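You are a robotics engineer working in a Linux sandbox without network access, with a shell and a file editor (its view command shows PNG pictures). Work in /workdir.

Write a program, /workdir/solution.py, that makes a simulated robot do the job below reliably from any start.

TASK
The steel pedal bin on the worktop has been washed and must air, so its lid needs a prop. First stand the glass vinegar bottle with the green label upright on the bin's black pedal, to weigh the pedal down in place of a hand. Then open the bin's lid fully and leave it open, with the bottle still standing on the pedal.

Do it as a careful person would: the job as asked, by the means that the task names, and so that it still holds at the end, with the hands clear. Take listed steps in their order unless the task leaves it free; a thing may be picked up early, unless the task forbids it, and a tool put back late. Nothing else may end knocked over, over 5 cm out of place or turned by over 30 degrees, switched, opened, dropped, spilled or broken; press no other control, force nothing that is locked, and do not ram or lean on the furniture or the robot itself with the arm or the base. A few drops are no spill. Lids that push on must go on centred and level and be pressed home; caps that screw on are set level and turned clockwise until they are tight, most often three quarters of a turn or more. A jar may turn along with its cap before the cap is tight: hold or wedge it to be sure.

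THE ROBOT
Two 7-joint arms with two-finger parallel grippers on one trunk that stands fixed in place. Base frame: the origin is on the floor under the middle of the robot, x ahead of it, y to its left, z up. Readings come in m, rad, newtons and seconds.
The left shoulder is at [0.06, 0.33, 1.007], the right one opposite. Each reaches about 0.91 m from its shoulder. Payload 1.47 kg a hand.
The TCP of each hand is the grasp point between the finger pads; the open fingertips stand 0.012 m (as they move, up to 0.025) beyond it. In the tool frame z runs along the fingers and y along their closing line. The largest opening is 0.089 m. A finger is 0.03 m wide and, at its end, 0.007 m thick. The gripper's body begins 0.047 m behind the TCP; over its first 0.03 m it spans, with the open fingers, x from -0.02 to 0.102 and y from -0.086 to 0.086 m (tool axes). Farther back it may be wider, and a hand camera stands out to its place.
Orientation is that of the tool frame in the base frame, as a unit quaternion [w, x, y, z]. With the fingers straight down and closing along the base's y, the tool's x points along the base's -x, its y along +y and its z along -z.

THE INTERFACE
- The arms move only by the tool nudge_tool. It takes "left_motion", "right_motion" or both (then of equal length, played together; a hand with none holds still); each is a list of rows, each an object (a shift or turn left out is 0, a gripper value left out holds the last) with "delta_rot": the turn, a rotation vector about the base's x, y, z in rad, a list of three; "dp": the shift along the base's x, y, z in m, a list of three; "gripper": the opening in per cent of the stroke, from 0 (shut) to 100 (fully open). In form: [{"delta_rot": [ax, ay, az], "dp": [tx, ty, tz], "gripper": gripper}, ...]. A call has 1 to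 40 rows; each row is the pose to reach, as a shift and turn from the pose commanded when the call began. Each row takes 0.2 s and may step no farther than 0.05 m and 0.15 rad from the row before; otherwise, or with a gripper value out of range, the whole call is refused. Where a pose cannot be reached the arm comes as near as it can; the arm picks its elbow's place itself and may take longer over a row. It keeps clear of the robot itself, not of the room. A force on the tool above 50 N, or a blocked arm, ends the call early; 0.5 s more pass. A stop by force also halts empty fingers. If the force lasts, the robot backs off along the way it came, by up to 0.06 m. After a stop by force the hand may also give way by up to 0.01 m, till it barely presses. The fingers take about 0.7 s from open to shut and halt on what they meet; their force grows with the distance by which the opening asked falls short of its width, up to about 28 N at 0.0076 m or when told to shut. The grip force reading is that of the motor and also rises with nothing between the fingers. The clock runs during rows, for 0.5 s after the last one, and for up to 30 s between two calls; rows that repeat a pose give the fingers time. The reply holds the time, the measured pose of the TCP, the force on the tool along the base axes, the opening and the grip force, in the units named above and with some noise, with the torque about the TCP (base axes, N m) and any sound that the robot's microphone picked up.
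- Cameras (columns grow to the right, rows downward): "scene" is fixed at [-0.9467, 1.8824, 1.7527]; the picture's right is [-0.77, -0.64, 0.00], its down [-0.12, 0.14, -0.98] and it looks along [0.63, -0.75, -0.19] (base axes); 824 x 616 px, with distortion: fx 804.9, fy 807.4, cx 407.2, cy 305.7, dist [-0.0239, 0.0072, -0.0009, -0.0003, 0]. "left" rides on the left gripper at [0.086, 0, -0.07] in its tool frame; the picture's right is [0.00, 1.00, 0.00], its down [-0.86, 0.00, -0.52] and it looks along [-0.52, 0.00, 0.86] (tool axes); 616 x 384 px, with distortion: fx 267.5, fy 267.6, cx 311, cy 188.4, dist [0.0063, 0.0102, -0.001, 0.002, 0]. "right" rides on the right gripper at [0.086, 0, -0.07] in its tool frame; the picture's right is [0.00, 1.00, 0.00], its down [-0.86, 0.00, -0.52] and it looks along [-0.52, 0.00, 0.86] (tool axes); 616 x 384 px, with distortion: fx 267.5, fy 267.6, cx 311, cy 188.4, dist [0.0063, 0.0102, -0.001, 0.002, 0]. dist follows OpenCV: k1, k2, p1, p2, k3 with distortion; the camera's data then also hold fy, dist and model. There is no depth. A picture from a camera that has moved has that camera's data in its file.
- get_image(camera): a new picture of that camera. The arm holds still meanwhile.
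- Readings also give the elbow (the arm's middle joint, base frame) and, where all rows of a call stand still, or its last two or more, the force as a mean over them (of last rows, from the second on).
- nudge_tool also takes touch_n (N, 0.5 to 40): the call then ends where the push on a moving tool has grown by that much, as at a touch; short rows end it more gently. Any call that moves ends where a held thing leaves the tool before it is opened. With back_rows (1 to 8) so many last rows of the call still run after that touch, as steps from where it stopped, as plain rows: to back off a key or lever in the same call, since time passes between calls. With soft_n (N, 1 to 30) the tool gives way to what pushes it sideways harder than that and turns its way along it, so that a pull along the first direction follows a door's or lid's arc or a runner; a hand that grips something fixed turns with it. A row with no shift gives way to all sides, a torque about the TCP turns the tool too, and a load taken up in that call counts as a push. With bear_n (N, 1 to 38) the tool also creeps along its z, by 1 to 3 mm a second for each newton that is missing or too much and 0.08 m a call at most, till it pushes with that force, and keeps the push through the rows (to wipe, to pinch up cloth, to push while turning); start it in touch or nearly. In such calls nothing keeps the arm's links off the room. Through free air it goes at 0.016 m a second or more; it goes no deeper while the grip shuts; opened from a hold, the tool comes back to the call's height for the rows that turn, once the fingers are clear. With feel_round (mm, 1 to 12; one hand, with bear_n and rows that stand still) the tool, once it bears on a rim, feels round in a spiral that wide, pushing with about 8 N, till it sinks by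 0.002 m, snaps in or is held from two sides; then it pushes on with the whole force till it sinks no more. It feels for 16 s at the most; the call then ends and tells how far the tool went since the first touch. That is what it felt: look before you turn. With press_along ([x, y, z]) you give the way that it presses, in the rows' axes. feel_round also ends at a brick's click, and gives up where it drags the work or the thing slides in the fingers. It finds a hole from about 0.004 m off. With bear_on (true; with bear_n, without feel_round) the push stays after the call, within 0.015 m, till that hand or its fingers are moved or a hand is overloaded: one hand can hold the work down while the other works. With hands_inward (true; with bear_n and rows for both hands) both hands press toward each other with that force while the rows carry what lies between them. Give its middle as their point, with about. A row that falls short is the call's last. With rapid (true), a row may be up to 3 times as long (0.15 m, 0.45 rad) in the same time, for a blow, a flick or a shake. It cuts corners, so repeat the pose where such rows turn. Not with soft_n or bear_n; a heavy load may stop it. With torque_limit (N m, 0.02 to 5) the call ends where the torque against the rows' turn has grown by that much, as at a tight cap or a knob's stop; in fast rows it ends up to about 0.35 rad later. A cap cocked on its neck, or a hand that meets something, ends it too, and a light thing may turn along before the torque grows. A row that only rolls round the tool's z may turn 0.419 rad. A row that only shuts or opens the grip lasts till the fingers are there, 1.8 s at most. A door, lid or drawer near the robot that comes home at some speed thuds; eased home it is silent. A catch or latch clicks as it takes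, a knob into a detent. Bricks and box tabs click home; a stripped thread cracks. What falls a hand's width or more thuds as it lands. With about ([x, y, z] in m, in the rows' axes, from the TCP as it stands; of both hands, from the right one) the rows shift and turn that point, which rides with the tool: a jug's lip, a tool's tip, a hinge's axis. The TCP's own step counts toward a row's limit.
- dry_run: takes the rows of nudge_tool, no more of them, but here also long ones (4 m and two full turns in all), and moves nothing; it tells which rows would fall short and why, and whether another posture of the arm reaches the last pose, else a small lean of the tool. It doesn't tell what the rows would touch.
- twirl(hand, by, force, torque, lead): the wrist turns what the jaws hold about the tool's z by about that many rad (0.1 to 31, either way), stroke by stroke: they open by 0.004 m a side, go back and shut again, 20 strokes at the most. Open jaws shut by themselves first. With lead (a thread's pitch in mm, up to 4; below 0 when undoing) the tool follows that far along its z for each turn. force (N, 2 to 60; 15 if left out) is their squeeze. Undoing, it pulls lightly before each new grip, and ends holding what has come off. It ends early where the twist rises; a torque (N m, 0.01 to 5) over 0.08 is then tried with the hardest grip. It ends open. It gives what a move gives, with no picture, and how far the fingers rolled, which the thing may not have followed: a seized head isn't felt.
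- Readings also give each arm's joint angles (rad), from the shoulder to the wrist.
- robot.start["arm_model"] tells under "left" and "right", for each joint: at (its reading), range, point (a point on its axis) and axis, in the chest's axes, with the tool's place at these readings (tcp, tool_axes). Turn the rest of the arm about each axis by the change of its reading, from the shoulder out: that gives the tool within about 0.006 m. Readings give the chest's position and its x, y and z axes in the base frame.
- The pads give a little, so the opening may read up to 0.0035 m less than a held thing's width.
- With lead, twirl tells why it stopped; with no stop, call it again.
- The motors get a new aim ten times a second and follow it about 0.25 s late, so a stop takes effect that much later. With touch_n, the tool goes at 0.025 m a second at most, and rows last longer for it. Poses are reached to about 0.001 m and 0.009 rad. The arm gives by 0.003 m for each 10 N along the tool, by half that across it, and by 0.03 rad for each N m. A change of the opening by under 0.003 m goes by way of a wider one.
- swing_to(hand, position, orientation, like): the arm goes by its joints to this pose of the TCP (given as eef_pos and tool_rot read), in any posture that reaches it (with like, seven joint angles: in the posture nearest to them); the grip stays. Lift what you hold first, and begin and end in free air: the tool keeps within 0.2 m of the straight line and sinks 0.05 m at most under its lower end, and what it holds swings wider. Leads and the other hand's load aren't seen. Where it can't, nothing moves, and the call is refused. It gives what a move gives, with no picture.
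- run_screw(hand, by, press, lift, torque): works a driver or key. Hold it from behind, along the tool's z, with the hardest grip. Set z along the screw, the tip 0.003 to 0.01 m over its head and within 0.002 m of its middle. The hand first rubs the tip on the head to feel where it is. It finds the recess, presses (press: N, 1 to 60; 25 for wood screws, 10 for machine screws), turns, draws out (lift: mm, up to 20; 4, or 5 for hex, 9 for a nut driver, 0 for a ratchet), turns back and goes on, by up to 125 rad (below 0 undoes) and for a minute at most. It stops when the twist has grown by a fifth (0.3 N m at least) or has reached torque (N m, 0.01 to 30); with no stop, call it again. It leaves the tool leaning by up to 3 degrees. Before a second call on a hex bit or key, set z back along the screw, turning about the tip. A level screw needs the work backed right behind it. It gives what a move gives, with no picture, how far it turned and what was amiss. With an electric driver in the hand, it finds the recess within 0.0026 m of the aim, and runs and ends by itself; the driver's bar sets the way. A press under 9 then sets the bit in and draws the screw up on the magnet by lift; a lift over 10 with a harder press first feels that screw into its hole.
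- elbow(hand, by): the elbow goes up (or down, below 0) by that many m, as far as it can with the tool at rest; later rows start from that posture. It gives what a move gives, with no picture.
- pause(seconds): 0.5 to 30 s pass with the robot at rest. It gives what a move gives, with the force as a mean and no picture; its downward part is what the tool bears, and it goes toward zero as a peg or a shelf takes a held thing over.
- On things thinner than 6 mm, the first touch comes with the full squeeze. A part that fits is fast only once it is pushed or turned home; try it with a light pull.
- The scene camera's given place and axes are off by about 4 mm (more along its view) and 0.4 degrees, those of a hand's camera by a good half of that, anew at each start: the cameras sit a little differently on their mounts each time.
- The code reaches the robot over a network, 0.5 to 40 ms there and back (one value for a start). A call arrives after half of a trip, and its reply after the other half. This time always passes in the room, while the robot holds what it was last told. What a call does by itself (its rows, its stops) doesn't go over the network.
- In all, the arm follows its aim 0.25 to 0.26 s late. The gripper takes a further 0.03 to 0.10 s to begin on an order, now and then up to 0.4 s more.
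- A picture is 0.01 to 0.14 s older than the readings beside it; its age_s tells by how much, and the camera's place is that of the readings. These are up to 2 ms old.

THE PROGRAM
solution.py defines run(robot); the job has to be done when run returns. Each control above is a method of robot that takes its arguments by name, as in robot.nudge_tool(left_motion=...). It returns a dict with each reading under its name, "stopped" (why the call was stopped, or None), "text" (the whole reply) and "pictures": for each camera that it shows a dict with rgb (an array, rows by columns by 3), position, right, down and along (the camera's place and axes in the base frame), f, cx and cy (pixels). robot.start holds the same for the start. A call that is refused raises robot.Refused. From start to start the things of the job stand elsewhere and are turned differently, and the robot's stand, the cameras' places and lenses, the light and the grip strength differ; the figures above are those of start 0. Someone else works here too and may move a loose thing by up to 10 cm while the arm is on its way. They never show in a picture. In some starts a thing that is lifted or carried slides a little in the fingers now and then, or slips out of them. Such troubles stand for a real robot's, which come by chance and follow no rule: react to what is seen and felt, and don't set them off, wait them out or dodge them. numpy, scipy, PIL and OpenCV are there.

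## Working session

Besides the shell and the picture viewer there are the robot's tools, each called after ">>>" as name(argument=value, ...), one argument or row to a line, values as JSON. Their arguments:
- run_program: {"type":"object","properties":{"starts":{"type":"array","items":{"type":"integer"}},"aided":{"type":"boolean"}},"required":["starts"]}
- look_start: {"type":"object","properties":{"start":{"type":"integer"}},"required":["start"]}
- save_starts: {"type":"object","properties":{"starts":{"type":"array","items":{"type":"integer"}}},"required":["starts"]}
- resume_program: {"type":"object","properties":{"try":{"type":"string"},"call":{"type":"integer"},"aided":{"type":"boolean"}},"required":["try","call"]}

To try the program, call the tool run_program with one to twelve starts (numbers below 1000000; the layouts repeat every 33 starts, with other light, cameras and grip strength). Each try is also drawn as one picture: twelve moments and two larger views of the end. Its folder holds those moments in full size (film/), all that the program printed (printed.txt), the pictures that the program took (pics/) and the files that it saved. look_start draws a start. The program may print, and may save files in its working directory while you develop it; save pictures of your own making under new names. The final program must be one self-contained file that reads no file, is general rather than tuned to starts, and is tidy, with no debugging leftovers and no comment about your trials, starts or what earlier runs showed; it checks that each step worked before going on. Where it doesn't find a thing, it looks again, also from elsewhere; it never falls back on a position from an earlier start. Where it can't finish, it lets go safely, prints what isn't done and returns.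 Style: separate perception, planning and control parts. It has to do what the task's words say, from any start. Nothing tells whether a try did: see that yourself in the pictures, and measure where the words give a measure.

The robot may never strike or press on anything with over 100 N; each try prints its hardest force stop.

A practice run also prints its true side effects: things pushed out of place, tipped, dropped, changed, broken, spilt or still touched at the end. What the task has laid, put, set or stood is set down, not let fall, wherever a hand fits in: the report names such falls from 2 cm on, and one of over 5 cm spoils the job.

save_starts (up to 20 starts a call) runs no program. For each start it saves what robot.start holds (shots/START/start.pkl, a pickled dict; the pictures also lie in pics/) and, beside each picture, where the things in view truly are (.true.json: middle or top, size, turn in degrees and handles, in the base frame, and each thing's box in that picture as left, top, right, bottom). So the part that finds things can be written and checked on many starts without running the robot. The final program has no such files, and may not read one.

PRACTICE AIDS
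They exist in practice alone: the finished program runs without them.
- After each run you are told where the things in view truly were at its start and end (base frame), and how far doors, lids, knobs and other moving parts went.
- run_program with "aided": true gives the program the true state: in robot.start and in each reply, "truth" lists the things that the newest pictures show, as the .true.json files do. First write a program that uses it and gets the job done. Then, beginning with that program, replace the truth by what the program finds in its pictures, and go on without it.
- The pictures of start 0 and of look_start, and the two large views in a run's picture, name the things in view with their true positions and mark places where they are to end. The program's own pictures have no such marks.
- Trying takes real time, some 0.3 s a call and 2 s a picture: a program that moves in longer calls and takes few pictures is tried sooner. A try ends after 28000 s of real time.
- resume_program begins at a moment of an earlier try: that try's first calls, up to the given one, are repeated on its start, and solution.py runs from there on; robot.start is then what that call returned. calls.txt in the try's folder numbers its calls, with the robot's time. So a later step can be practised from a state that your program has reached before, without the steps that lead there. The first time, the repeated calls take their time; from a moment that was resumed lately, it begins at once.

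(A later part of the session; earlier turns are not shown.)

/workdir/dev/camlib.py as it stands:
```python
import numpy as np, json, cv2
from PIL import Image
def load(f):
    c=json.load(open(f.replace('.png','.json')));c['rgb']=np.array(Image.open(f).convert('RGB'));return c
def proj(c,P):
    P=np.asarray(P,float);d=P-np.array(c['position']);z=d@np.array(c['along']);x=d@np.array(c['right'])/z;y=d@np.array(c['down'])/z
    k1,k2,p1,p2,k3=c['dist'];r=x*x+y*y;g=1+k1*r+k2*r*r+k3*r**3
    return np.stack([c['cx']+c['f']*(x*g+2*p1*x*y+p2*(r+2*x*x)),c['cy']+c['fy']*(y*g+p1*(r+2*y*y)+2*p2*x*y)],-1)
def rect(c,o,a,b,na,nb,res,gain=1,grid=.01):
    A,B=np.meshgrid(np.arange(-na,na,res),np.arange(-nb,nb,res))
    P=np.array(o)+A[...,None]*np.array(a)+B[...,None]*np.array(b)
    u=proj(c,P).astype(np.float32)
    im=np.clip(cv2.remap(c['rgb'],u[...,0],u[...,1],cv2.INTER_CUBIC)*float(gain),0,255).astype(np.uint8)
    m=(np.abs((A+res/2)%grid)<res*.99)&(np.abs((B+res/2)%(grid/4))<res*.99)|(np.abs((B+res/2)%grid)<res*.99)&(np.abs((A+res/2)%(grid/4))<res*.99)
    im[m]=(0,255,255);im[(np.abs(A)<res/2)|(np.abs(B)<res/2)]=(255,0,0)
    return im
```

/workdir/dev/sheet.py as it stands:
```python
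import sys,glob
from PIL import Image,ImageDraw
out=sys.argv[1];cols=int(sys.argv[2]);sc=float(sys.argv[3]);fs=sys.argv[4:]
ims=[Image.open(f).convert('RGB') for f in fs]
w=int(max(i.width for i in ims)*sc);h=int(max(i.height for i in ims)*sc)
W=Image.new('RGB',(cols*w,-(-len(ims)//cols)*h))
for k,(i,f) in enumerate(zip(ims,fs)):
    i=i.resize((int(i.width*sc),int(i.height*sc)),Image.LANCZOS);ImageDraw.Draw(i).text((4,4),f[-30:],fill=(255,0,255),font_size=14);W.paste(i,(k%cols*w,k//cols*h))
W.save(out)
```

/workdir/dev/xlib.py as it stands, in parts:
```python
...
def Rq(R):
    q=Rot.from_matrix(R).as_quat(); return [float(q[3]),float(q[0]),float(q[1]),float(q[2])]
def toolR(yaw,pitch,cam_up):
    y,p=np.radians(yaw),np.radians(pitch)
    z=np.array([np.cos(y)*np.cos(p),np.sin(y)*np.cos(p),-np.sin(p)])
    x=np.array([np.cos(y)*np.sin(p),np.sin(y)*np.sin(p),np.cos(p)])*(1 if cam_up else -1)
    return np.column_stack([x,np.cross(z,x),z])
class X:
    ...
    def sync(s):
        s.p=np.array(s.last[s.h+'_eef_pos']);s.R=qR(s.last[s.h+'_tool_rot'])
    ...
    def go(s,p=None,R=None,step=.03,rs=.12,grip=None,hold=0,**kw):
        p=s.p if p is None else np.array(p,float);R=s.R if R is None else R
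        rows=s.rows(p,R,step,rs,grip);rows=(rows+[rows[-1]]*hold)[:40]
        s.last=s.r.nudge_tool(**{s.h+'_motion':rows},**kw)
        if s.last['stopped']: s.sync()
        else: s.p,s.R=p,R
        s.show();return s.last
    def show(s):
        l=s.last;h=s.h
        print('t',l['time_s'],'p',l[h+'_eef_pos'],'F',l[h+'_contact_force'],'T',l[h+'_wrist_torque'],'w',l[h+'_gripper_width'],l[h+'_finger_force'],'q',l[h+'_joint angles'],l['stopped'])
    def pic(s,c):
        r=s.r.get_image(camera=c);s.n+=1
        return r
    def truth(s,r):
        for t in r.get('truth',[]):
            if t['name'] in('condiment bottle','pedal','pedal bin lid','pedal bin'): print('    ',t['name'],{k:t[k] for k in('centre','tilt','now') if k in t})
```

>>> resume_program(
  try="004_start0",
  call=41,
  aided=true,
)

```text
start 0: the program ran to its end; ended at 118 s after 43 calls; force stops 0; side effects: vinegar bottle/cap on the floor; vinegar bottle broken; spilled 449 ml or g; vinegar bottle/cap was pushed out of place; bin is still touched; something was spilt; picture: runs/005_start0/film.png
truly, at the start (base frame, m): condiment bottle middle [0.488, 0.315, 1.03], turned -80.0 degrees; pedal middle [0.44, 0.5, 0.953], turned to -0.0 degrees (shut 0.0, open 6.0); pedal bin lid middle [0.589, 0.5, 1.277], turned to -0.0 degrees (shut 0.0, open 94.0); lid middle [0.488, 0.315, 1.141], turned -80.0 degrees; pedal bin middle [0.59, 0.5, 1.086], turned -90.0 degrees
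truly, at the end (base frame, m): condiment bottle middle [8.188, -30.65, -59.89], turned -65.0 degrees; pedal middle [0.427, 0.487, 0.953], turned to -0.0 degrees (shut 0.0, open 6.0); pedal bin lid middle [0.721, 0.534, 1.388], turned to 94.0 degrees (shut 0.0, open 94.0); plate cupboard door middle [0.835, 0.749, 1.735], turned to 0.0 degrees (shut 0.0, open 92.0)
truly, parts that move: pedal turns from 0 (shut) to 6 (open) degrees: -0 at the start, -0 to 5.9 on the way, -0 at the end; pedal bin lid turns from 0 (shut) to 94 (open) degrees: -0 at the start, -0 to 94 on the way, 94 at the end; middle drawer slides from 0 (shut) to 380 (open) mm: 0 at the start, 0 to 0 on the way, 0 at the end; plate cupboard door turns from 0 (shut) to 92 (open) degrees: 0 at the start, 0 to 0 on the way, 0 at the end
0.5001, 1.4797] F [-0.6, 0.3, -0.3] T [0.0, -0.03, -0.03] w 0.0 21.8 q [-0.012, 0.105, -0.634, 1.536, -0.885, -0.766, 1.059] None
     pedal {'centre': [0.44, 0.5, 0.953], 'now': -0.0}
     pedal bin lid {'centre': [0.695, 0.5, 1.388], 'now': 74.6}
t 105.8 p [0.6395, 0.4997, 1.4829] F [-1.0, 0.4, -0.3] T [-0.01, -0.02, 0.01] w 0.0 20.4 q [-0.024, 0.157, -0.63, 1.477, -0.857, -0.766, 1.073] None
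     pedal {'centre': [0.44, 0.5, 0.953], 'now': -0.0}
     pedal bin lid {'centre': [0.703, 0.5, 1.389], 'now': 78.2}
t 107.5 p [0.6525, 0.499, 1.4853] F [0.1, -0.1, 0.8] T [0.01, 0.03, -0.01] w 0.0 21.0 q [-0.038, 0.209, -0.625, 1.417, -0.826, -0.764, 1.082] None
     pedal {'centre': [0.44, 0.5, 0.953], 'now': -0.0}
     pedal bin lid {'centre': [0.711, 0.5, 1.39], 'now': 81.7}
t 109.2 p [0.6663, 0.5001, 1.4872] F [0.2, 0.2, 0.7] T [0.01, 0.04, 0.0] w 0.0 20.9 q [-0.058, 0.272, -0.618, 1.353, -0.773, -0.771, 1.08] None
     pedal {'centre': [0.44, 0.5, 0.953], 'now': -0.0}
     pedal bin lid {'centre': [0.719, 0.5, 1.39], 'now': 85.4}
t 110.9 p [0.6793, 0.5004, 1.4883] F [-0.1, -0.2, -0.6] T [-0.02, -0.04, 0.01] w 0.0 20.1 q [-0.08, 0.328, -0.607, 1.283, -0.747, -0.764, 1.093] None
     pedal {'centre': [0.44, 0.5, 0.953], 'now': -0.0}
     pedal bin lid {'centre': [0.727, 0.5, 1.389], 'now': 88.8}
t 112.6 p [0.6937, 0.5002, 1.488] F [-0.2, -0.2, -0.1] T [0.0, 0.02, 0.01] w 0.0 21.0 q [-0.101, 0.389, -0.595, 1.211, -0.707, -0.761, 1.091] None
     pedal {'centre': [0.44, 0.5, 0.953], 'now': -0.0}
     pedal bin lid {'centre': [0.738, 0.5, 1.388], 'now': 94.0}
t 114.3 p [0.7042, 0.501, 1.489] F [-6.2, -1.2, 0.0] T [0.02, 0.02, -0.01] w 0.0 22.6 q [-0.127, 0.443, -0.581, 1.136, -0.684, -0.75, 1.103] None
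     pedal {'centre': [0.44, 0.499, 0.955], 'now': -0.0}
     pedal bin lid {'centre': [0.741, 0.5, 1.388], 'now': 94.0}
t 116.0 p [0.7178, 0.5008, 1.4886] F [-6.2, 0.3, -0.1] T [0.01, 0.05, 0.0] w 0.0 22.1 q [-0.155, 0.504, -0.565, 1.051, -0.658, -0.731, 1.11] None
     pedal {'centre': [0.441, 0.499, 0.961], 'now': -0.0}
     pedal bin lid {'centre': [0.752, 0.5, 1.387], 'now': 94.0}
t 118.1 p [0.6533, 0.4988, 1.4783] F [1.1, 0.4, 1.2] T [0.02, 0.1, -0.03] w 0.0 20.9 q [-0.005, 0.253, -0.621, 1.491, -0.585, -0.887, 0.85] stopped in row 8 (left hand): the arm was blocked (hand on something outside); the commanded pose is now the measured one
     pedal {'centre': [0.427, 0.487, 0.953], 'now': -0.0}
     pedal bin lid {'centre': [0.721, 0.534, 1.388], 'now': 94.0}
```

```bash
cd /workdir; cat > dev/pp.sh <<'E'
sed 's/ q \[[^]]*\]//; s/condiment bottle/B/; s/pedal bin lid.*now/L/; s/pedal bin .*centre/N/; s/pedal .*now/P/' $1 | tr -d "{}':" | paste -sd' ' | sed 's/ t \([0-9]\)/\nt \1/g; s/  */ /g; s/centre//g; s/None//g'
E
sh dev/pp.sh runs/005_start0/printed.txt | head -24
```

```text
t 60.4 p [0.3612, 0.5004, 1.2804] F [0.3, -0.6, -0.9] T [-0.01, -0.01, -0.01] w 0.0 20.2 
t 65.5 p [0.3798, 0.4998, 1.2601] F [-0.4, 0.3, -0.2] T [-0.01, -0.02, 0.01] w 0.0 21.2  time_s 65.5 left_eef_pos [0.3798, 0.4998, 1.2601] left_tool_rot [0.003, 0.707, 0.001, 0.707] left_contact_force [-0.4, 0.3, -0.2] left_wrist_torque [-0.01, -0.02, 0.01] left_gripper_width 0.0 left_finger_force 21.2 left_joint angles [-0.365, -0.688, -0.651, 2.464, -1.7, -0.817, 1.175] left_e
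t 66.2 p [0.3992, 0.5017, 1.2402] F [-0.4, -0.4, 1.0] T [0.03, 0.03, -0.03] w 0.0 20.9  B  [0.431, 0.5, 1.074], tilt 0 P 0.0 L -0.0 N [0.59, 0.5, 1.086], tilt 0
t 67.5 p [0.4343, 0.5007, 1.2399] F [0.5, -0.4, 0.7] T [-0.03, 0.02, -0.03] w 0.0 20.5  B  [0.431, 0.5, 1.074], tilt 0 P 0.0 L -0.0 N [0.59, 0.5, 1.086], tilt 0
t 69.4 p [0.4438, 0.5, 1.2399] F [-0.4, 0.1, -0.4] T [0.0, 0.0, 0.02] w 0.0 20.5 stopped in row 7 (left hand) the force on the tool changed by as much as was asked; the commanded pose now lies on the rows line, as far along as the tool got B  [0.431, 0.5, 1.074], tilt 0 P 0.0 L -0.0 N [0.59, 0.5, 1.086], tilt 0 tip 0.024700000000000055
t 70.2 p [0.4402, 0.4995, 1.2396] F [-0.5, 0.2, 1.3] T [-0.02, 0.02, 0.04] w 0.0 20.5 
t 72.9 p [0.4397, 0.4995, 1.255] F [-0.4, 0.2, -0.3] T [-0.01, 0.01, 0.02] w 0.0 20.8  B  [0.431, 0.5, 1.074], tilt 0 P 0.1 L 1.1 N [0.59, 0.5, 1.086], tilt 0 [-0.2505 0. 0.0069]
t 74.8 p [0.4416, 0.5005, 1.2717] F [-0.1, 0.0, -0.6] T [0.04, 0.04, 0.01] w 0.0 22.2  B  [0.43, 0.5, 1.072], tilt 1 P 0.5 L 5.1 N [0.59, 0.5, 1.086], tilt 0
t 77.1 p [0.4459, 0.5006, 1.2968] F [-0.3, 0.3, 0.2] T [0.01, 0.03, -0.01] w 0.0 21.8  B  [0.429, 0.5, 1.07], tilt 1 P 1.1 L 11.1 N [0.59, 0.5, 1.086], tilt 0
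t 79.4 p [0.453, 0.5002, 1.3215] F [0.1, -1.0, -0.6] T [0.01, 0.04, -0.02] w 0.0 22.2  B  [0.428, 0.5, 1.067], tilt 2 P 1.6 L 17.1 N [0.59, 0.5, 1.086], tilt 0
t 81.7 p [0.4626, 0.5009, 1.3455] F [0.0, 0.3, 0.2] T [-0.01, 0.0, 0.0] w 0.0 22.4  B  [0.427, 0.5, 1.065], tilt 2 P 2.2 L 23.1 N [0.59, 0.5, 1.086], tilt 0
t 84.0 p [0.4759, 0.4999, 1.3676] F [0.3, -0.1, 0.3] T [0.04, 0.04, 0.0] w 0.0 20.1  B  [0.426, 0.5, 1.062], tilt 3 P 2.8 L 29.5 N [0.59, 0.5, 1.086], tilt 0
t 86.3 p [0.4908, 0.4999, 1.3883] F [0.4, -0.6, 0.3] T [0.0, 0.0, 0.0] w 0.0 20.4  B  [0.424, 0.5, 1.059], tilt 3 P 3.4 L 35.6 N [0.59, 0.5, 1.086], tilt 0
t 88.6 p [0.5069, 0.4997, 1.4098] F [0.0, -1.0, 0.6] T [0.0, 0.01, 0.01] w 0.0 20.1  B  [0.423, 0.5, 1.057], tilt 4 P 4.0 L 41.7 N [0.59, 0.5, 1.086], tilt 0
t 91.1 p [0.5256, 0.5003, 1.4284] F [0.3, -0.6, 0.5] T [-0.01, 0.02, 0.0] w 0.0 20.1  B  [0.422, 0.5, 1.054], tilt 5 P 4.6 L 47.8 N [0.59, 0.5, 1.086], tilt 0
t 93.5 p [0.5466, 0.5002, 1.444] F [0.5, -0.7, 0.2] T [0.0, 0.04, -0.02] w 0.0 20.0  B  [0.42, 0.5, 1.048], tilt 6 P 5.9 L 61.7
t 95.8 p [0.569, 0.4998, 1.457] F [0.1, -0.5, 0.4] T [0.02, 0.03, -0.03] w 0.0 20.4  B  [8.188, -30.65, -59.89], tilt 19 P -0.0 L 59.7
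t 97.3 p [0.5773, 0.4997, 1.461] F [-0.8, 0.2, -0.5] T [-0.02, -0.03, 0.01] w 0.0 20.2  B  [8.188, -30.65, -59.89], tilt 19 P -0.0 L 61.8
t 99.0 p [0.5893, 0.5002, 1.4675] F [-0.3, 0.0, -0.2] T [0.01, -0.02, -0.01] w 0.0 19.8  B  [8.188, -30.65, -59.89], tilt 19 P -0.0 L 65.0
t 100.7 p [0.6017, 0.5007, 1.4716] F [-0.3, 0.0, -0.4] T [0.02, 0.02, -0.05] w 0.0 20.1  B  [8.188, -30.65, -59.89], tilt 19 P -0.0 L 68.0
t 102.4 p [0.6144, 0.4998, 1.4754] F [-1.3, -1.1, 1.1] T [0.01, 0.0, 0.0] w 0.0 21.6  B  [8.188, -30.65, -59.89], tilt 19 P -0.0 L 71.2
t 104.1 p [0.6267, 0.5001, 1.4797] F [-0.6, 0.3, -0.3] T [0.0, -0.03, -0.03] w 0.0 21.8  P -0.0 L 74.6
t 105.8 p [0.6395, 0.4997, 1.4829] F [-1.0, 0.4, -0.3] T [-0.01, -0.02, 0.01] w 0.0 20.4  P -0.0 L 78.2
t 107.5 p [0.6525, 0.499, 1.4853] F [0.1, -0.1, 0.8] T [0.01, 0.03, -0.01] w 0.0 21.0  P -0.0 L 81.7
```

View /workdir/runs/005_start0/film.png

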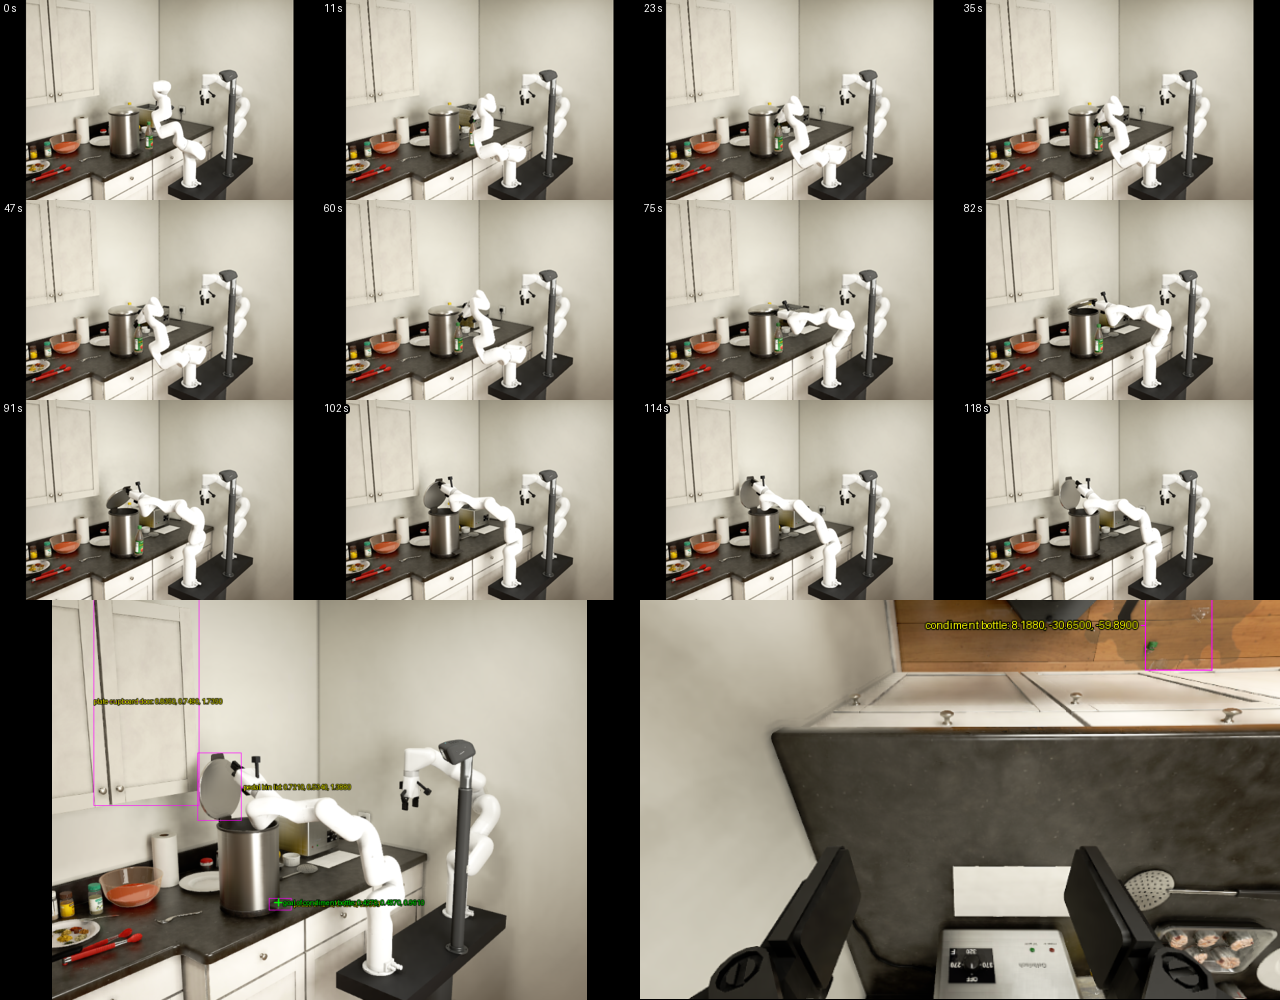

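```bash
cd /workdir; sed -n 42,66p runs/005_start0/calls.txt; cat > dev/e4.py <<'E'
def run(robot):
    x=X(robot,'left')
    tip=.0247;piv=np.array([.715,.5,1.263]);c0=np.array([-.2505,0,.0069])
    for a in [47,48,49,50,51,52]:
        R=toolR(0,-a*.3,True)
        c=piv+Rot.from_euler('y',a,degrees=True).apply(c0)
        x.go(c-R@[.015,0,tip],R,step=.005);x.truth(x.last)
    for k in range(12):
        x.last=robot.pause(seconds=.5);x.show();x.truth(x.last)
    x.pic('scene')
E
cat dev/xlib.py dev/e4.py > solution.py
```

```text
42 60.4 s nudge_tool
43 65.5 s swing_to
44 66.2 s nudge_tool
45 66.2 s get_image
46 67.5 s nudge_tool
47 67.5 s get_image
48 69.4 s nudge_tool
49 69.4 s get_image
50 70.2 s nudge_tool
51 72.9 s nudge_tool
52 74.8 s nudge_tool
53 77.1 s nudge_tool
54 79.4 s nudge_tool
55 81.7 s nudge_tool
56 81.7 s get_image
57 81.7 s get_image
58 84.0 s nudge_tool
59 86.3 s nudge_tool
60 88.6 s nudge_tool
61 91.1 s nudge_tool
62 91.1 s get_image
63 91.1 s get_image
64 93.5 s nudge_tool
65 95.8 s nudge_tool
66 97.3 s nudge_tool
```

>>> resume_program(
  try="005_start0",
  call=63,
  aided=true,
)

```text
start 0: the program ran to its end; ended at 107 s after 19 calls; force stops 0; side effects: vinegar bottle/cap on the floor; vinegar bottle broken; spilled 449 ml or g; vinegar bottle/cap was pushed out of place; bin lid is still touched; something was spilt; picture: runs/006_start0/film.png
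truly, at the start (base frame, m): condiment bottle middle [0.488, 0.315, 1.03], turned -80.0 degrees; pedal middle [0.44, 0.5, 0.953], turned to -0.0 degrees (shut 0.0, open 6.0); pedal bin lid middle [0.589, 0.5, 1.277], turned to -0.0 degrees (shut 0.0, open 94.0); lid middle [0.488, 0.315, 1.141], turned -80.0 degrees; pedal bin middle [0.59, 0.5, 1.086], turned -90.0 degrees
truly, at the end (base frame, m): condiment bottle middle [8.188, -30.65, -59.89], turned -65.0 degrees; pedal middle [0.44, 0.5, 0.953], turned to -0.0 degrees (shut 0.0, open 6.0); pedal bin lid middle [0.652, 0.5, 1.373], turned to 53.6 degrees (shut 0.0, open 94.0)
truly, parts that move: pedal turns from 0 (shut) to 6 (open) degrees: -0 at the start, -0 to 6.5 on the way, -0 at the end; pedal bin lid turns from 0 (shut) to 94 (open) degrees: -0 at the start, -0 to 68.2 on the way, 53.6 at the end
lt': 19}
     pedal {'centre': [0.44, 0.5, 0.953], 'now': -0.0}
     pedal bin lid {'centre': [0.652, 0.5, 1.373], 'now': 53.6}
t 101.4 p [0.5466, 0.5006, 1.4415] F [-0.8, -0.2, -0.4] T [0.01, 0.01, -0.01] w 0.0 20.7 q [-0.019, -0.216, -0.614, 1.871, -1.112, -0.724, 1.038] None
     condiment bottle {'centre': [8.188, -30.65, -59.89], 'tilt': 19}
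     pedal {'centre': [0.44, 0.5, 0.953], 'now': -0.0}
     pedal bin lid {'centre': [0.652, 0.5, 1.373], 'now': 53.6}
t 102.4 p [0.5466, 0.5006, 1.4415] F [-0.9, 0.3, -0.2] T [0.0, -0.01, 0.04] w 0.0 20.5 q [-0.019, -0.216, -0.614, 1.871, -1.112, -0.724, 1.038] None
     condiment bottle {'centre': [8.188, -30.65, -59.89], 'tilt': 19}
     pedal {'centre': [0.44, 0.5, 0.953], 'now': -0.0}
     pedal bin lid {'centre': [0.652, 0.5, 1.373], 'now': 53.6}
t 103.4 p [0.5466, 0.5006, 1.4415] F [0.0, -0.1, 0.1] T [-0.03, -0.02, 0.0] w 0.0 20.5 q [-0.019, -0.216, -0.614, 1.871, -1.112, -0.724, 1.038] None
     condiment bottle {'centre': [8.188, -30.65, -59.89], 'tilt': 19}
     pedal {'centre': [0.44, 0.5, 0.953], 'now': -0.0}
     pedal bin lid {'centre': [0.652, 0.5, 1.373], 'now': 53.6}
t 104.4 p [0.5466, 0.5007, 1.4415] F [-0.4, -0.8, -0.3] T [-0.03, -0.03, 0.0] w 0.0 20.1 q [-0.019, -0.216, -0.614, 1.871, -1.112, -0.724, 1.038] None
     condiment bottle {'centre': [8.188, -30.65, -59.89], 'tilt': 19}
     pedal {'centre': [0.44, 0.5, 0.953], 'now': -0.0}
     pedal bin lid {'centre': [0.652, 0.5, 1.373], 'now': 53.6}
t 105.4 p [0.5466, 0.5007, 1.4415] F [-0.2, 0.0, 0.8] T [0.03, -0.04, 0.01] w 0.0 21.1 q [-0.019, -0.216, -0.614, 1.871, -1.112, -0.724, 1.038] None
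     condiment bottle {'centre': [8.188, -30.65, -59.89], 'tilt': 19}
     pedal {'centre': [0.44, 0.5, 0.953], 'now': -0.0}
     pedal bin lid {'centre': [0.652, 0.5, 1.373], 'now': 53.6}
t 106.4 p [0.5466, 0.5007, 1.4415] F [0.1, -0.4, -0.6] T [-0.02, 0.0, -0.03] w 0.0 20.3 q [-0.019, -0.216, -0.614, 1.871, -1.112, -0.724, 1.038] None
     condiment bottle {'centre': [8.188, -30.65, -59.89], 'tilt': 19}
     pedal {'centre': [0.44, 0.5, 0.953], 'now': -0.0}
     pedal bin lid {'centre': [0.652, 0.5, 1.373], 'now': 53.6}
t 107.4 p [0.5466, 0.5007, 1.4415] F [-0.7, -0.7, -0.6] T [0.03, -0.02, 0.0] w 0.0 20.0 q [-0.019, -0.216, -0.614, 1.871, -1.112, -0.724, 1.038] None
     condiment bottle {'centre': [8.188, -30.65, -59.89], 'tilt': 19}
     pedal {'centre': [0.44, 0.5, 0.953], 'now': -0.0}
     pedal bin lid {'centre': [0.652, 0.5, 1.373], 'now': 53.6}
```

```bash
cd /workdir; sh dev/pp.sh $(ls -d runs/*/ | tail -1)printed.txt; ls runs/005_start0/pics | grep png | tr '\n' ' '
```

```text
t 91.9 p [0.5291, 0.5001, 1.4297] F [0.2, 0.3, 0.3] T [0.01, 0.0, 0.0] w 0.0 20.6  B  [0.422, 0.5, 1.054], tilt 5 P 4.6 L 48.7 N [0.59, 0.5, 1.086], tilt 0
t 92.6 p [0.5323, 0.4997, 1.4319] F [0.5, 0.0, -0.1] T [0.0, 0.05, -0.02] w 0.0 20.6  B  [0.422, 0.5, 1.053], tilt 5 P 4.7 L 49.7 N [0.59, 0.5, 1.086], tilt 0
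t 93.3 p [0.5358, 0.4997, 1.4339] F [-0.7, 0.1, 0.1] T [0.01, 0.02, -0.01] w 0.0 20.5  B  [0.422, 0.5, 1.053], tilt 5 P 4.8 L 50.5 N [0.59, 0.5, 1.086], tilt 0
t 94.0 p [0.539, 0.5, 1.4373] F [0.2, 0.4, -0.2] T [0.0, 0.0, -0.01] w 0.0 20.2  B  [0.421, 0.5, 1.052], tilt 5 P 4.9 L 51.9 N [0.59, 0.5, 1.086], tilt 0
t 94.7 p [0.5428, 0.4999, 1.4395] F [0.1, -0.1, 0.1] T [-0.05, -0.01, 0.01] w 0.0 20.3  B  [0.421, 0.5, 1.052], tilt 5 P 5.1 L 53.1 N [0.59, 0.5, 1.086], tilt 0
t 95.4 p [0.5467, 0.5008, 1.4418] F [-0.2, 0.6, -0.1] T [-0.02, -0.04, -0.02] w 0.0 20.2  B  [0.421, 0.5, 1.05], tilt 5 P 5.4 L 57.0
t 96.4 p [0.5468, 0.5006, 1.4415] F [-0.1, 0.2, -0.5] T [0.02, 0.04, 0.0] w 0.0 20.2  B  [0.414, 0.499, 1.045], tilt 9 P 6.5 L 68.2
t 97.4 p [0.5468, 0.5006, 1.4416] F [0.5, 0.1, 0.5] T [0.01, 0.01, -0.01] w 0.0 20.5  B  [8.188, -30.65, -59.89], tilt 19 P -0.0 L 57.2
t 98.4 p [0.5466, 0.5006, 1.4415] F [-0.2, 0.2, 1.0] T [-0.05, 0.04, -0.05] w 0.0 22.3  B  [8.188, -30.65, -59.89], tilt 19 P -0.0 L 53.6
t 99.4 p [0.5466, 0.5006, 1.4415] F [0.4, 0.8, 0.1] T [-0.01, -0.03, 0.03] w 0.0 20.8  B  [8.188, -30.65, -59.89], tilt 19 P -0.0 L 53.6
t 100.4 p [0.5466, 0.5006, 1.4415] F [-1.6, 0.8, -0.9] T [0.01, -0.02, -0.01] w 0.0 20.6  B  [8.188, -30.65, -59.89], tilt 19 P -0.0 L 53.6
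t 101.4 p [0.5466, 0.5006, 1.4415] F [-0.8, -0.2, -0.4] T [0.01, 0.01, -0.01] w 0.0 20.7  B  [8.188, -30.65, -59.89], tilt 19 P -0.0 L 53.6
t 102.4 p [0.5466, 0.5006, 1.4415] F [-0.9, 0.3, -0.2] T [0.0, -0.01, 0.04] w 0.0 20.5  B  [8.188, -30.65, -59.89], tilt 19 P -0.0 L 53.6
t 103.4 p [0.5466, 0.5006, 1.4415] F [0.0, -0.1, 0.1] T [-0.03, -0.02, 0.0] w 0.0 20.5  B  [8.188, -30.65, -59.89], tilt 19 P -0.0 L 53.6
t 104.4 p [0.5466, 0.5007, 1.4415] F [-0.4, -0.8, -0.3] T [-0.03, -0.03, 0.0] w 0.0 20.1  B  [8.188, -30.65, -59.89], tilt 19 P -0.0 L 53.6
t 105.4 p [0.5466, 0.5007, 1.4415] F [-0.2, 0.0, 0.8] T [0.03, -0.04, 0.01] w 0.0 21.1  B  [8.188, -30.65, -59.89], tilt 19 P -0.0 L 53.6
t 106.4 p [0.5466, 0.5007, 1.4415] F [0.1, -0.4, -0.6] T [-0.02, 0.0, -0.03] w 0.0 20.3  B  [8.188, -30.65, -59.89], tilt 19 P -0.0 L 53.6
t 107.4 p [0.5466, 0.5007, 1.4415] F [-0.7, -0.7, -0.6] T [0.03, -0.02, 0.0] w 0.0 20.0  B  [8.188, -30.65, -59.89], tilt 19 P -0.0 L 53.6
057_left.png 059_left.png 061_scene.png 070_left.png 071_scene.png 077_left.png 078_scene.png 086_left.png 087_scene.png 096_left.png 097_scene.png 100_left.png 101_scene.png 
```

```bash
cd /workdir; python3 -c "
import sys;sys.path.insert(0,'dev')
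from camlib import *
R='runs/003_start0/pics/%s_left.png'
out=[]
for n in('005','007'):
    c=load(R%n);S=5
    im=cv2.resize(np.clip((c['rgb']/255.)**.6*400-40,0,255).astype(np.uint8),None,fx=S,fy=S,interpolation=cv2.INTER_CUBIC)
    t=np.radians(np.arange(100,261,2))
    for r,z,col in[(.125,.914,(255,0,0)),(.125,.934,(0,255,0)),(.125,.944,(0,255,255))]:
        u=(proj(c,np.c_[.59+r*np.cos(t),.5+r*np.sin(t),z+0*t])+.5)*S-.5
        for p in u: cv2.circle(im,(int(p[0]),int(p[1])),1,col,-1)
    out.append(im[170*S:290*S,190*S:440*S])
Image.fromarray(np.vstack(out)).save('pics/s.png')
"
python3 dev/sheet.py pics/s2.png 3 1 runs/005_start0/pics/0{57,59,70,77,86,96}_left.png
cat > dev/e5.py <<'E'
def run(robot):
    x=X(robot,'left')
    x.pic('scene')
    Y=.5+LAT;X0=.59-np.sqrt(RAD**2-LAT**2)+.0007
    x.go([X0-.003,Y,1.187],hold=2)
    x.go([X0,Y,1.187],hold=4);x.truth(x.last)
    x.go([X0,Y,1.178],step=.002,hold=4);x.truth(x.last)
    x.go(grip=60,hold=4);x.truth(x.last)
    x.go(x.p-.08*x.R[:,2],step=.015);x.truth(x.last)
    x.go([.36,.5,1.28],grip=0)
    R=toolR(0,0,True)
    x.last=robot.swing_to(hand='left',position=[.38,.5,1.26],orientation=Rq(R));x.sync()
    x.go([.40,.5,1.24],R)
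    x.go([.44,.5,1.24],step=.01)
    tip=.0247;piv=np.array([.715,.5,1.263]);c0=np.array([-.2505,0,.0069])
    for a in [0,10,20,30,40,46,50,52,54]:
        R=toolR(0,-a*.1,True)
        c=piv+Rot.from_euler('y',a,degrees=True).apply(c0)
        x.go(c-R@[.015,0,tip],R,step=.005);x.truth(x.last)
    for k in range(8):
        x.last=robot.nudge_tool(left_motion=[{}]);x.show();x.truth(x.last)
    x.pic('scene')
E
(echo "LAT=0.0;RAD=.1555"; cat dev/xlib.py dev/e5.py) > solution.py; sed -n 8,14p runs/004_start0/calls.txt
```

```text
8 9.6 s nudge_tool
9 10.7 s nudge_tool
10 14.0 s nudge_tool
11 14.0 s get_image
12 15.6 s nudge_tool
13 17.1 s nudge_tool
14 18.6 s nudge_tool
```

View /workdir/pics/s.png

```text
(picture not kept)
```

View /workdir/pics/s2.png

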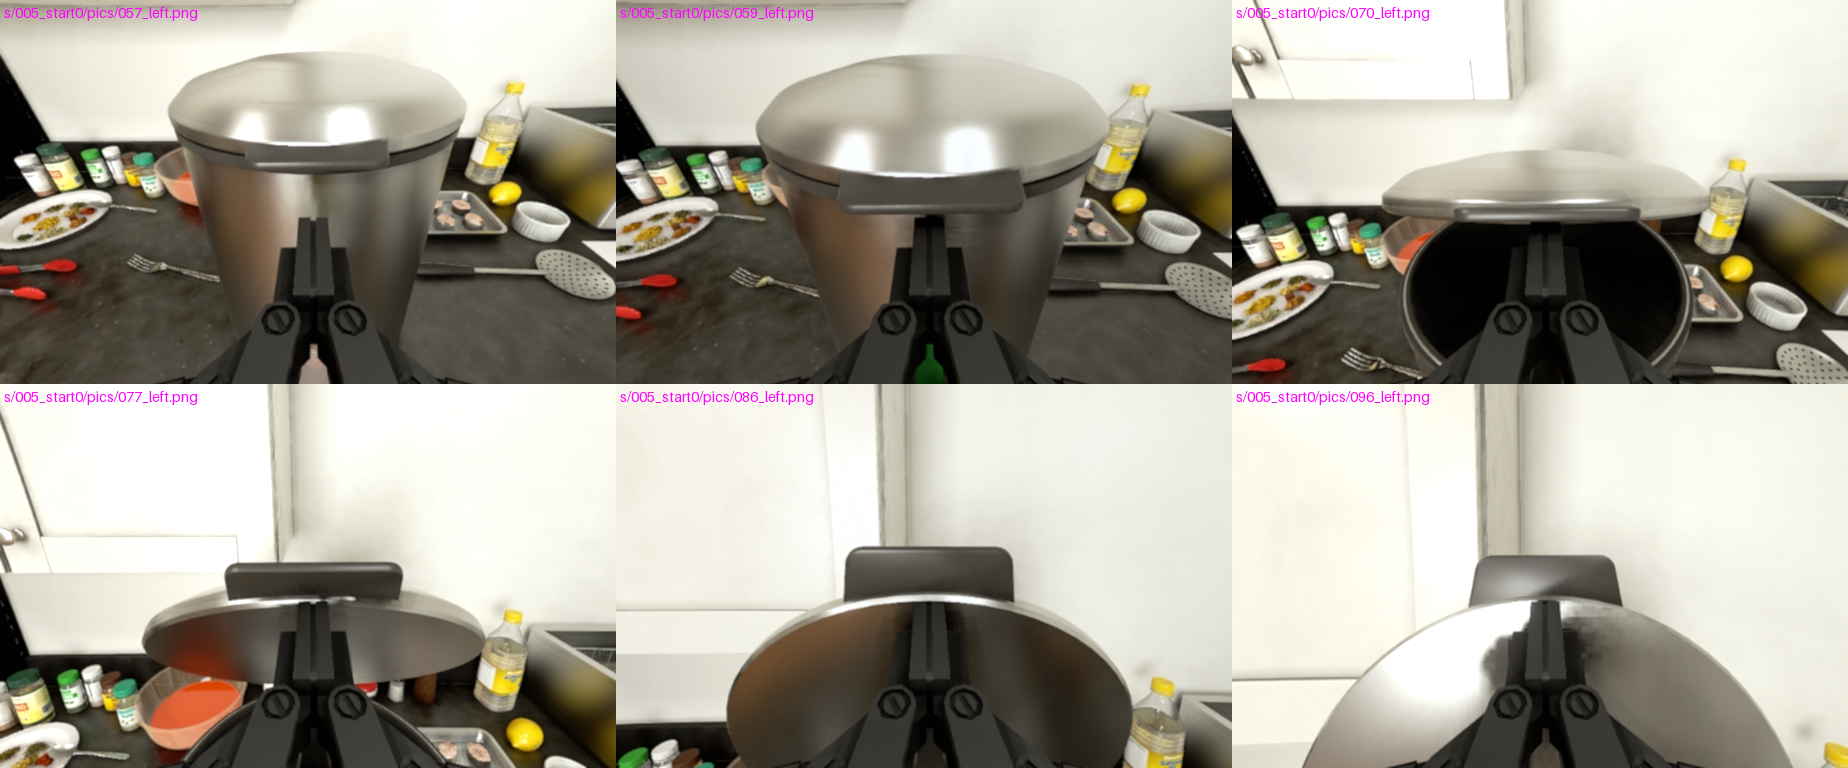

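>>> resume_program(
  try="004_start0",
  call=10,
  aided=true,
)

```text
start 0: the program ran to its end; ended at 53 s after 28 calls; force stops 0; side effects: none; picture: runs/007_start0/film.png
truly, at the start (base frame, m): condiment bottle middle [0.488, 0.315, 1.03], turned -80.0 degrees; pedal middle [0.44, 0.5, 0.953], turned to -0.0 degrees (shut 0.0, open 6.0); pedal bin lid middle [0.589, 0.5, 1.277], turned to -0.0 degrees (shut 0.0, open 94.0); lid middle [0.488, 0.315, 1.141], turned -80.0 degrees; pedal bin middle [0.59, 0.5, 1.086], turned -90.0 degrees
truly, at the end (base frame, m): condiment bottle middle [0.421, 0.499, 1.045], turned -79.0 degrees; pedal middle [0.441, 0.5, 0.925], turned to 6.5 degrees (shut 0.0, open 6.0); pedal bin lid middle [0.681, 0.5, 1.385], turned to 68.2 degrees (shut 0.0, open 94.0); lid middle [0.409, 0.499, 1.155], turned -79.0 degrees
truly, parts that move: pedal turns from 0 (shut) to 6 (open) degrees: -0 at the start, -0 to 6.5 on the way, 6.5 at the end; pedal bin lid turns from 0 (shut) to 94 (open) degrees: -0 at the start, -0 to 68.2 on the way, 68.2 at the end; middle drawer slides from 0 (shut) to 380 (open) mm: 0 at the start, 0 to 0 on the way, 0 at the end
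 1.045], 'tilt': 7}
     pedal {'centre': [0.441, 0.5, 0.925], 'now': 6.5}
     pedal bin lid {'centre': [0.681, 0.5, 1.385], 'now': 68.2}
t 49.1 p [0.551, 0.4992, 1.4529] F [0.3, 0.3, -0.4] T [0.01, 0.01, -0.01] w 0.0001 20.0 q [-0.199, -0.115, -0.518, 1.475, -1.714, -0.726, 1.759] None
     condiment bottle {'centre': [0.421, 0.499, 1.045], 'tilt': 7}
     pedal {'centre': [0.441, 0.5, 0.925], 'now': 6.5}
     pedal bin lid {'centre': [0.681, 0.5, 1.385], 'now': 68.2}
t 49.8 p [0.551, 0.4992, 1.4529] F [-0.1, 0.5, 0.0] T [-0.01, 0.01, -0.01] w 0.0001 20.2 q [-0.199, -0.113, -0.518, 1.475, -1.714, -0.726, 1.759] None
     condiment bottle {'centre': [0.421, 0.499, 1.045], 'tilt': 7}
     pedal {'centre': [0.441, 0.5, 0.925], 'now': 6.5}
     pedal bin lid {'centre': [0.681, 0.5, 1.385], 'now': 68.2}
t 50.5 p [0.551, 0.4992, 1.4529] F [-0.5, 0.1, -0.4] T [-0.02, -0.03, 0.01] w 0.0001 20.2 q [-0.199, -0.113, -0.518, 1.475, -1.712, -0.726, 1.759] None
     condiment bottle {'centre': [0.421, 0.499, 1.045], 'tilt': 7}
     pedal {'centre': [0.441, 0.5, 0.925], 'now': 6.5}
     pedal bin lid {'centre': [0.681, 0.5, 1.385], 'now': 68.2}
t 51.2 p [0.551, 0.4992, 1.4529] F [1.0, 0.2, 0.1] T [0.0, 0.04, -0.02] w 0.0001 20.6 q [-0.199, -0.113, -0.518, 1.475, -1.714, -0.726, 1.759] None
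     condiment bottle {'centre': [0.421, 0.499, 1.045], 'tilt': 7}
     pedal {'centre': [0.441, 0.5, 0.925], 'now': 6.5}
     pedal bin lid {'centre': [0.681, 0.5, 1.385], 'now': 68.2}
t 51.9 p [0.551, 0.4992, 1.4529] F [0.0, 0.6, -0.5] T [-0.02, -0.02, -0.05] w 0.0001 20.6 q [-0.199, -0.113, -0.518, 1.475, -1.712, -0.726, 1.759] None
     condiment bottle {'centre': [0.421, 0.499, 1.045], 'tilt': 7}
     pedal {'centre': [0.441, 0.5, 0.925], 'now': 6.5}
     pedal bin lid {'centre': [0.681, 0.5, 1.385], 'now': 68.2}
t 52.6 p [0.551, 0.4992, 1.4529] F [-0.4, 0.5, -0.3] T [-0.05, -0.03, -0.01] w 0.0001 20.2 q [-0.199, -0.113, -0.518, 1.475, -1.714, -0.726, 1.759] None
     condiment bottle {'centre': [0.421, 0.499, 1.045], 'tilt': 7}
     pedal {'centre': [0.441, 0.5, 0.925], 'now': 6.5}
     pedal bin lid {'centre': [0.681, 0.5, 1.385], 'now': 68.2}
t 53.4 p [0.551, 0.4992, 1.4529] F [-0.2, -0.3, -0.5] T [0.01, -0.05, -0.04] w 0.0001 21.2 q [-0.199, -0.113, -0.518, 1.475, -1.714, -0.726, 1.759] None
     condiment bottle {'centre': [0.421, 0.499, 1.045], 'tilt': 7}
     pedal {'centre': [0.441, 0.5, 0.925], 'now': 6.5}
     pedal bin lid {'centre': [0.681, 0.5, 1.385], 'now': 68.2}
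```

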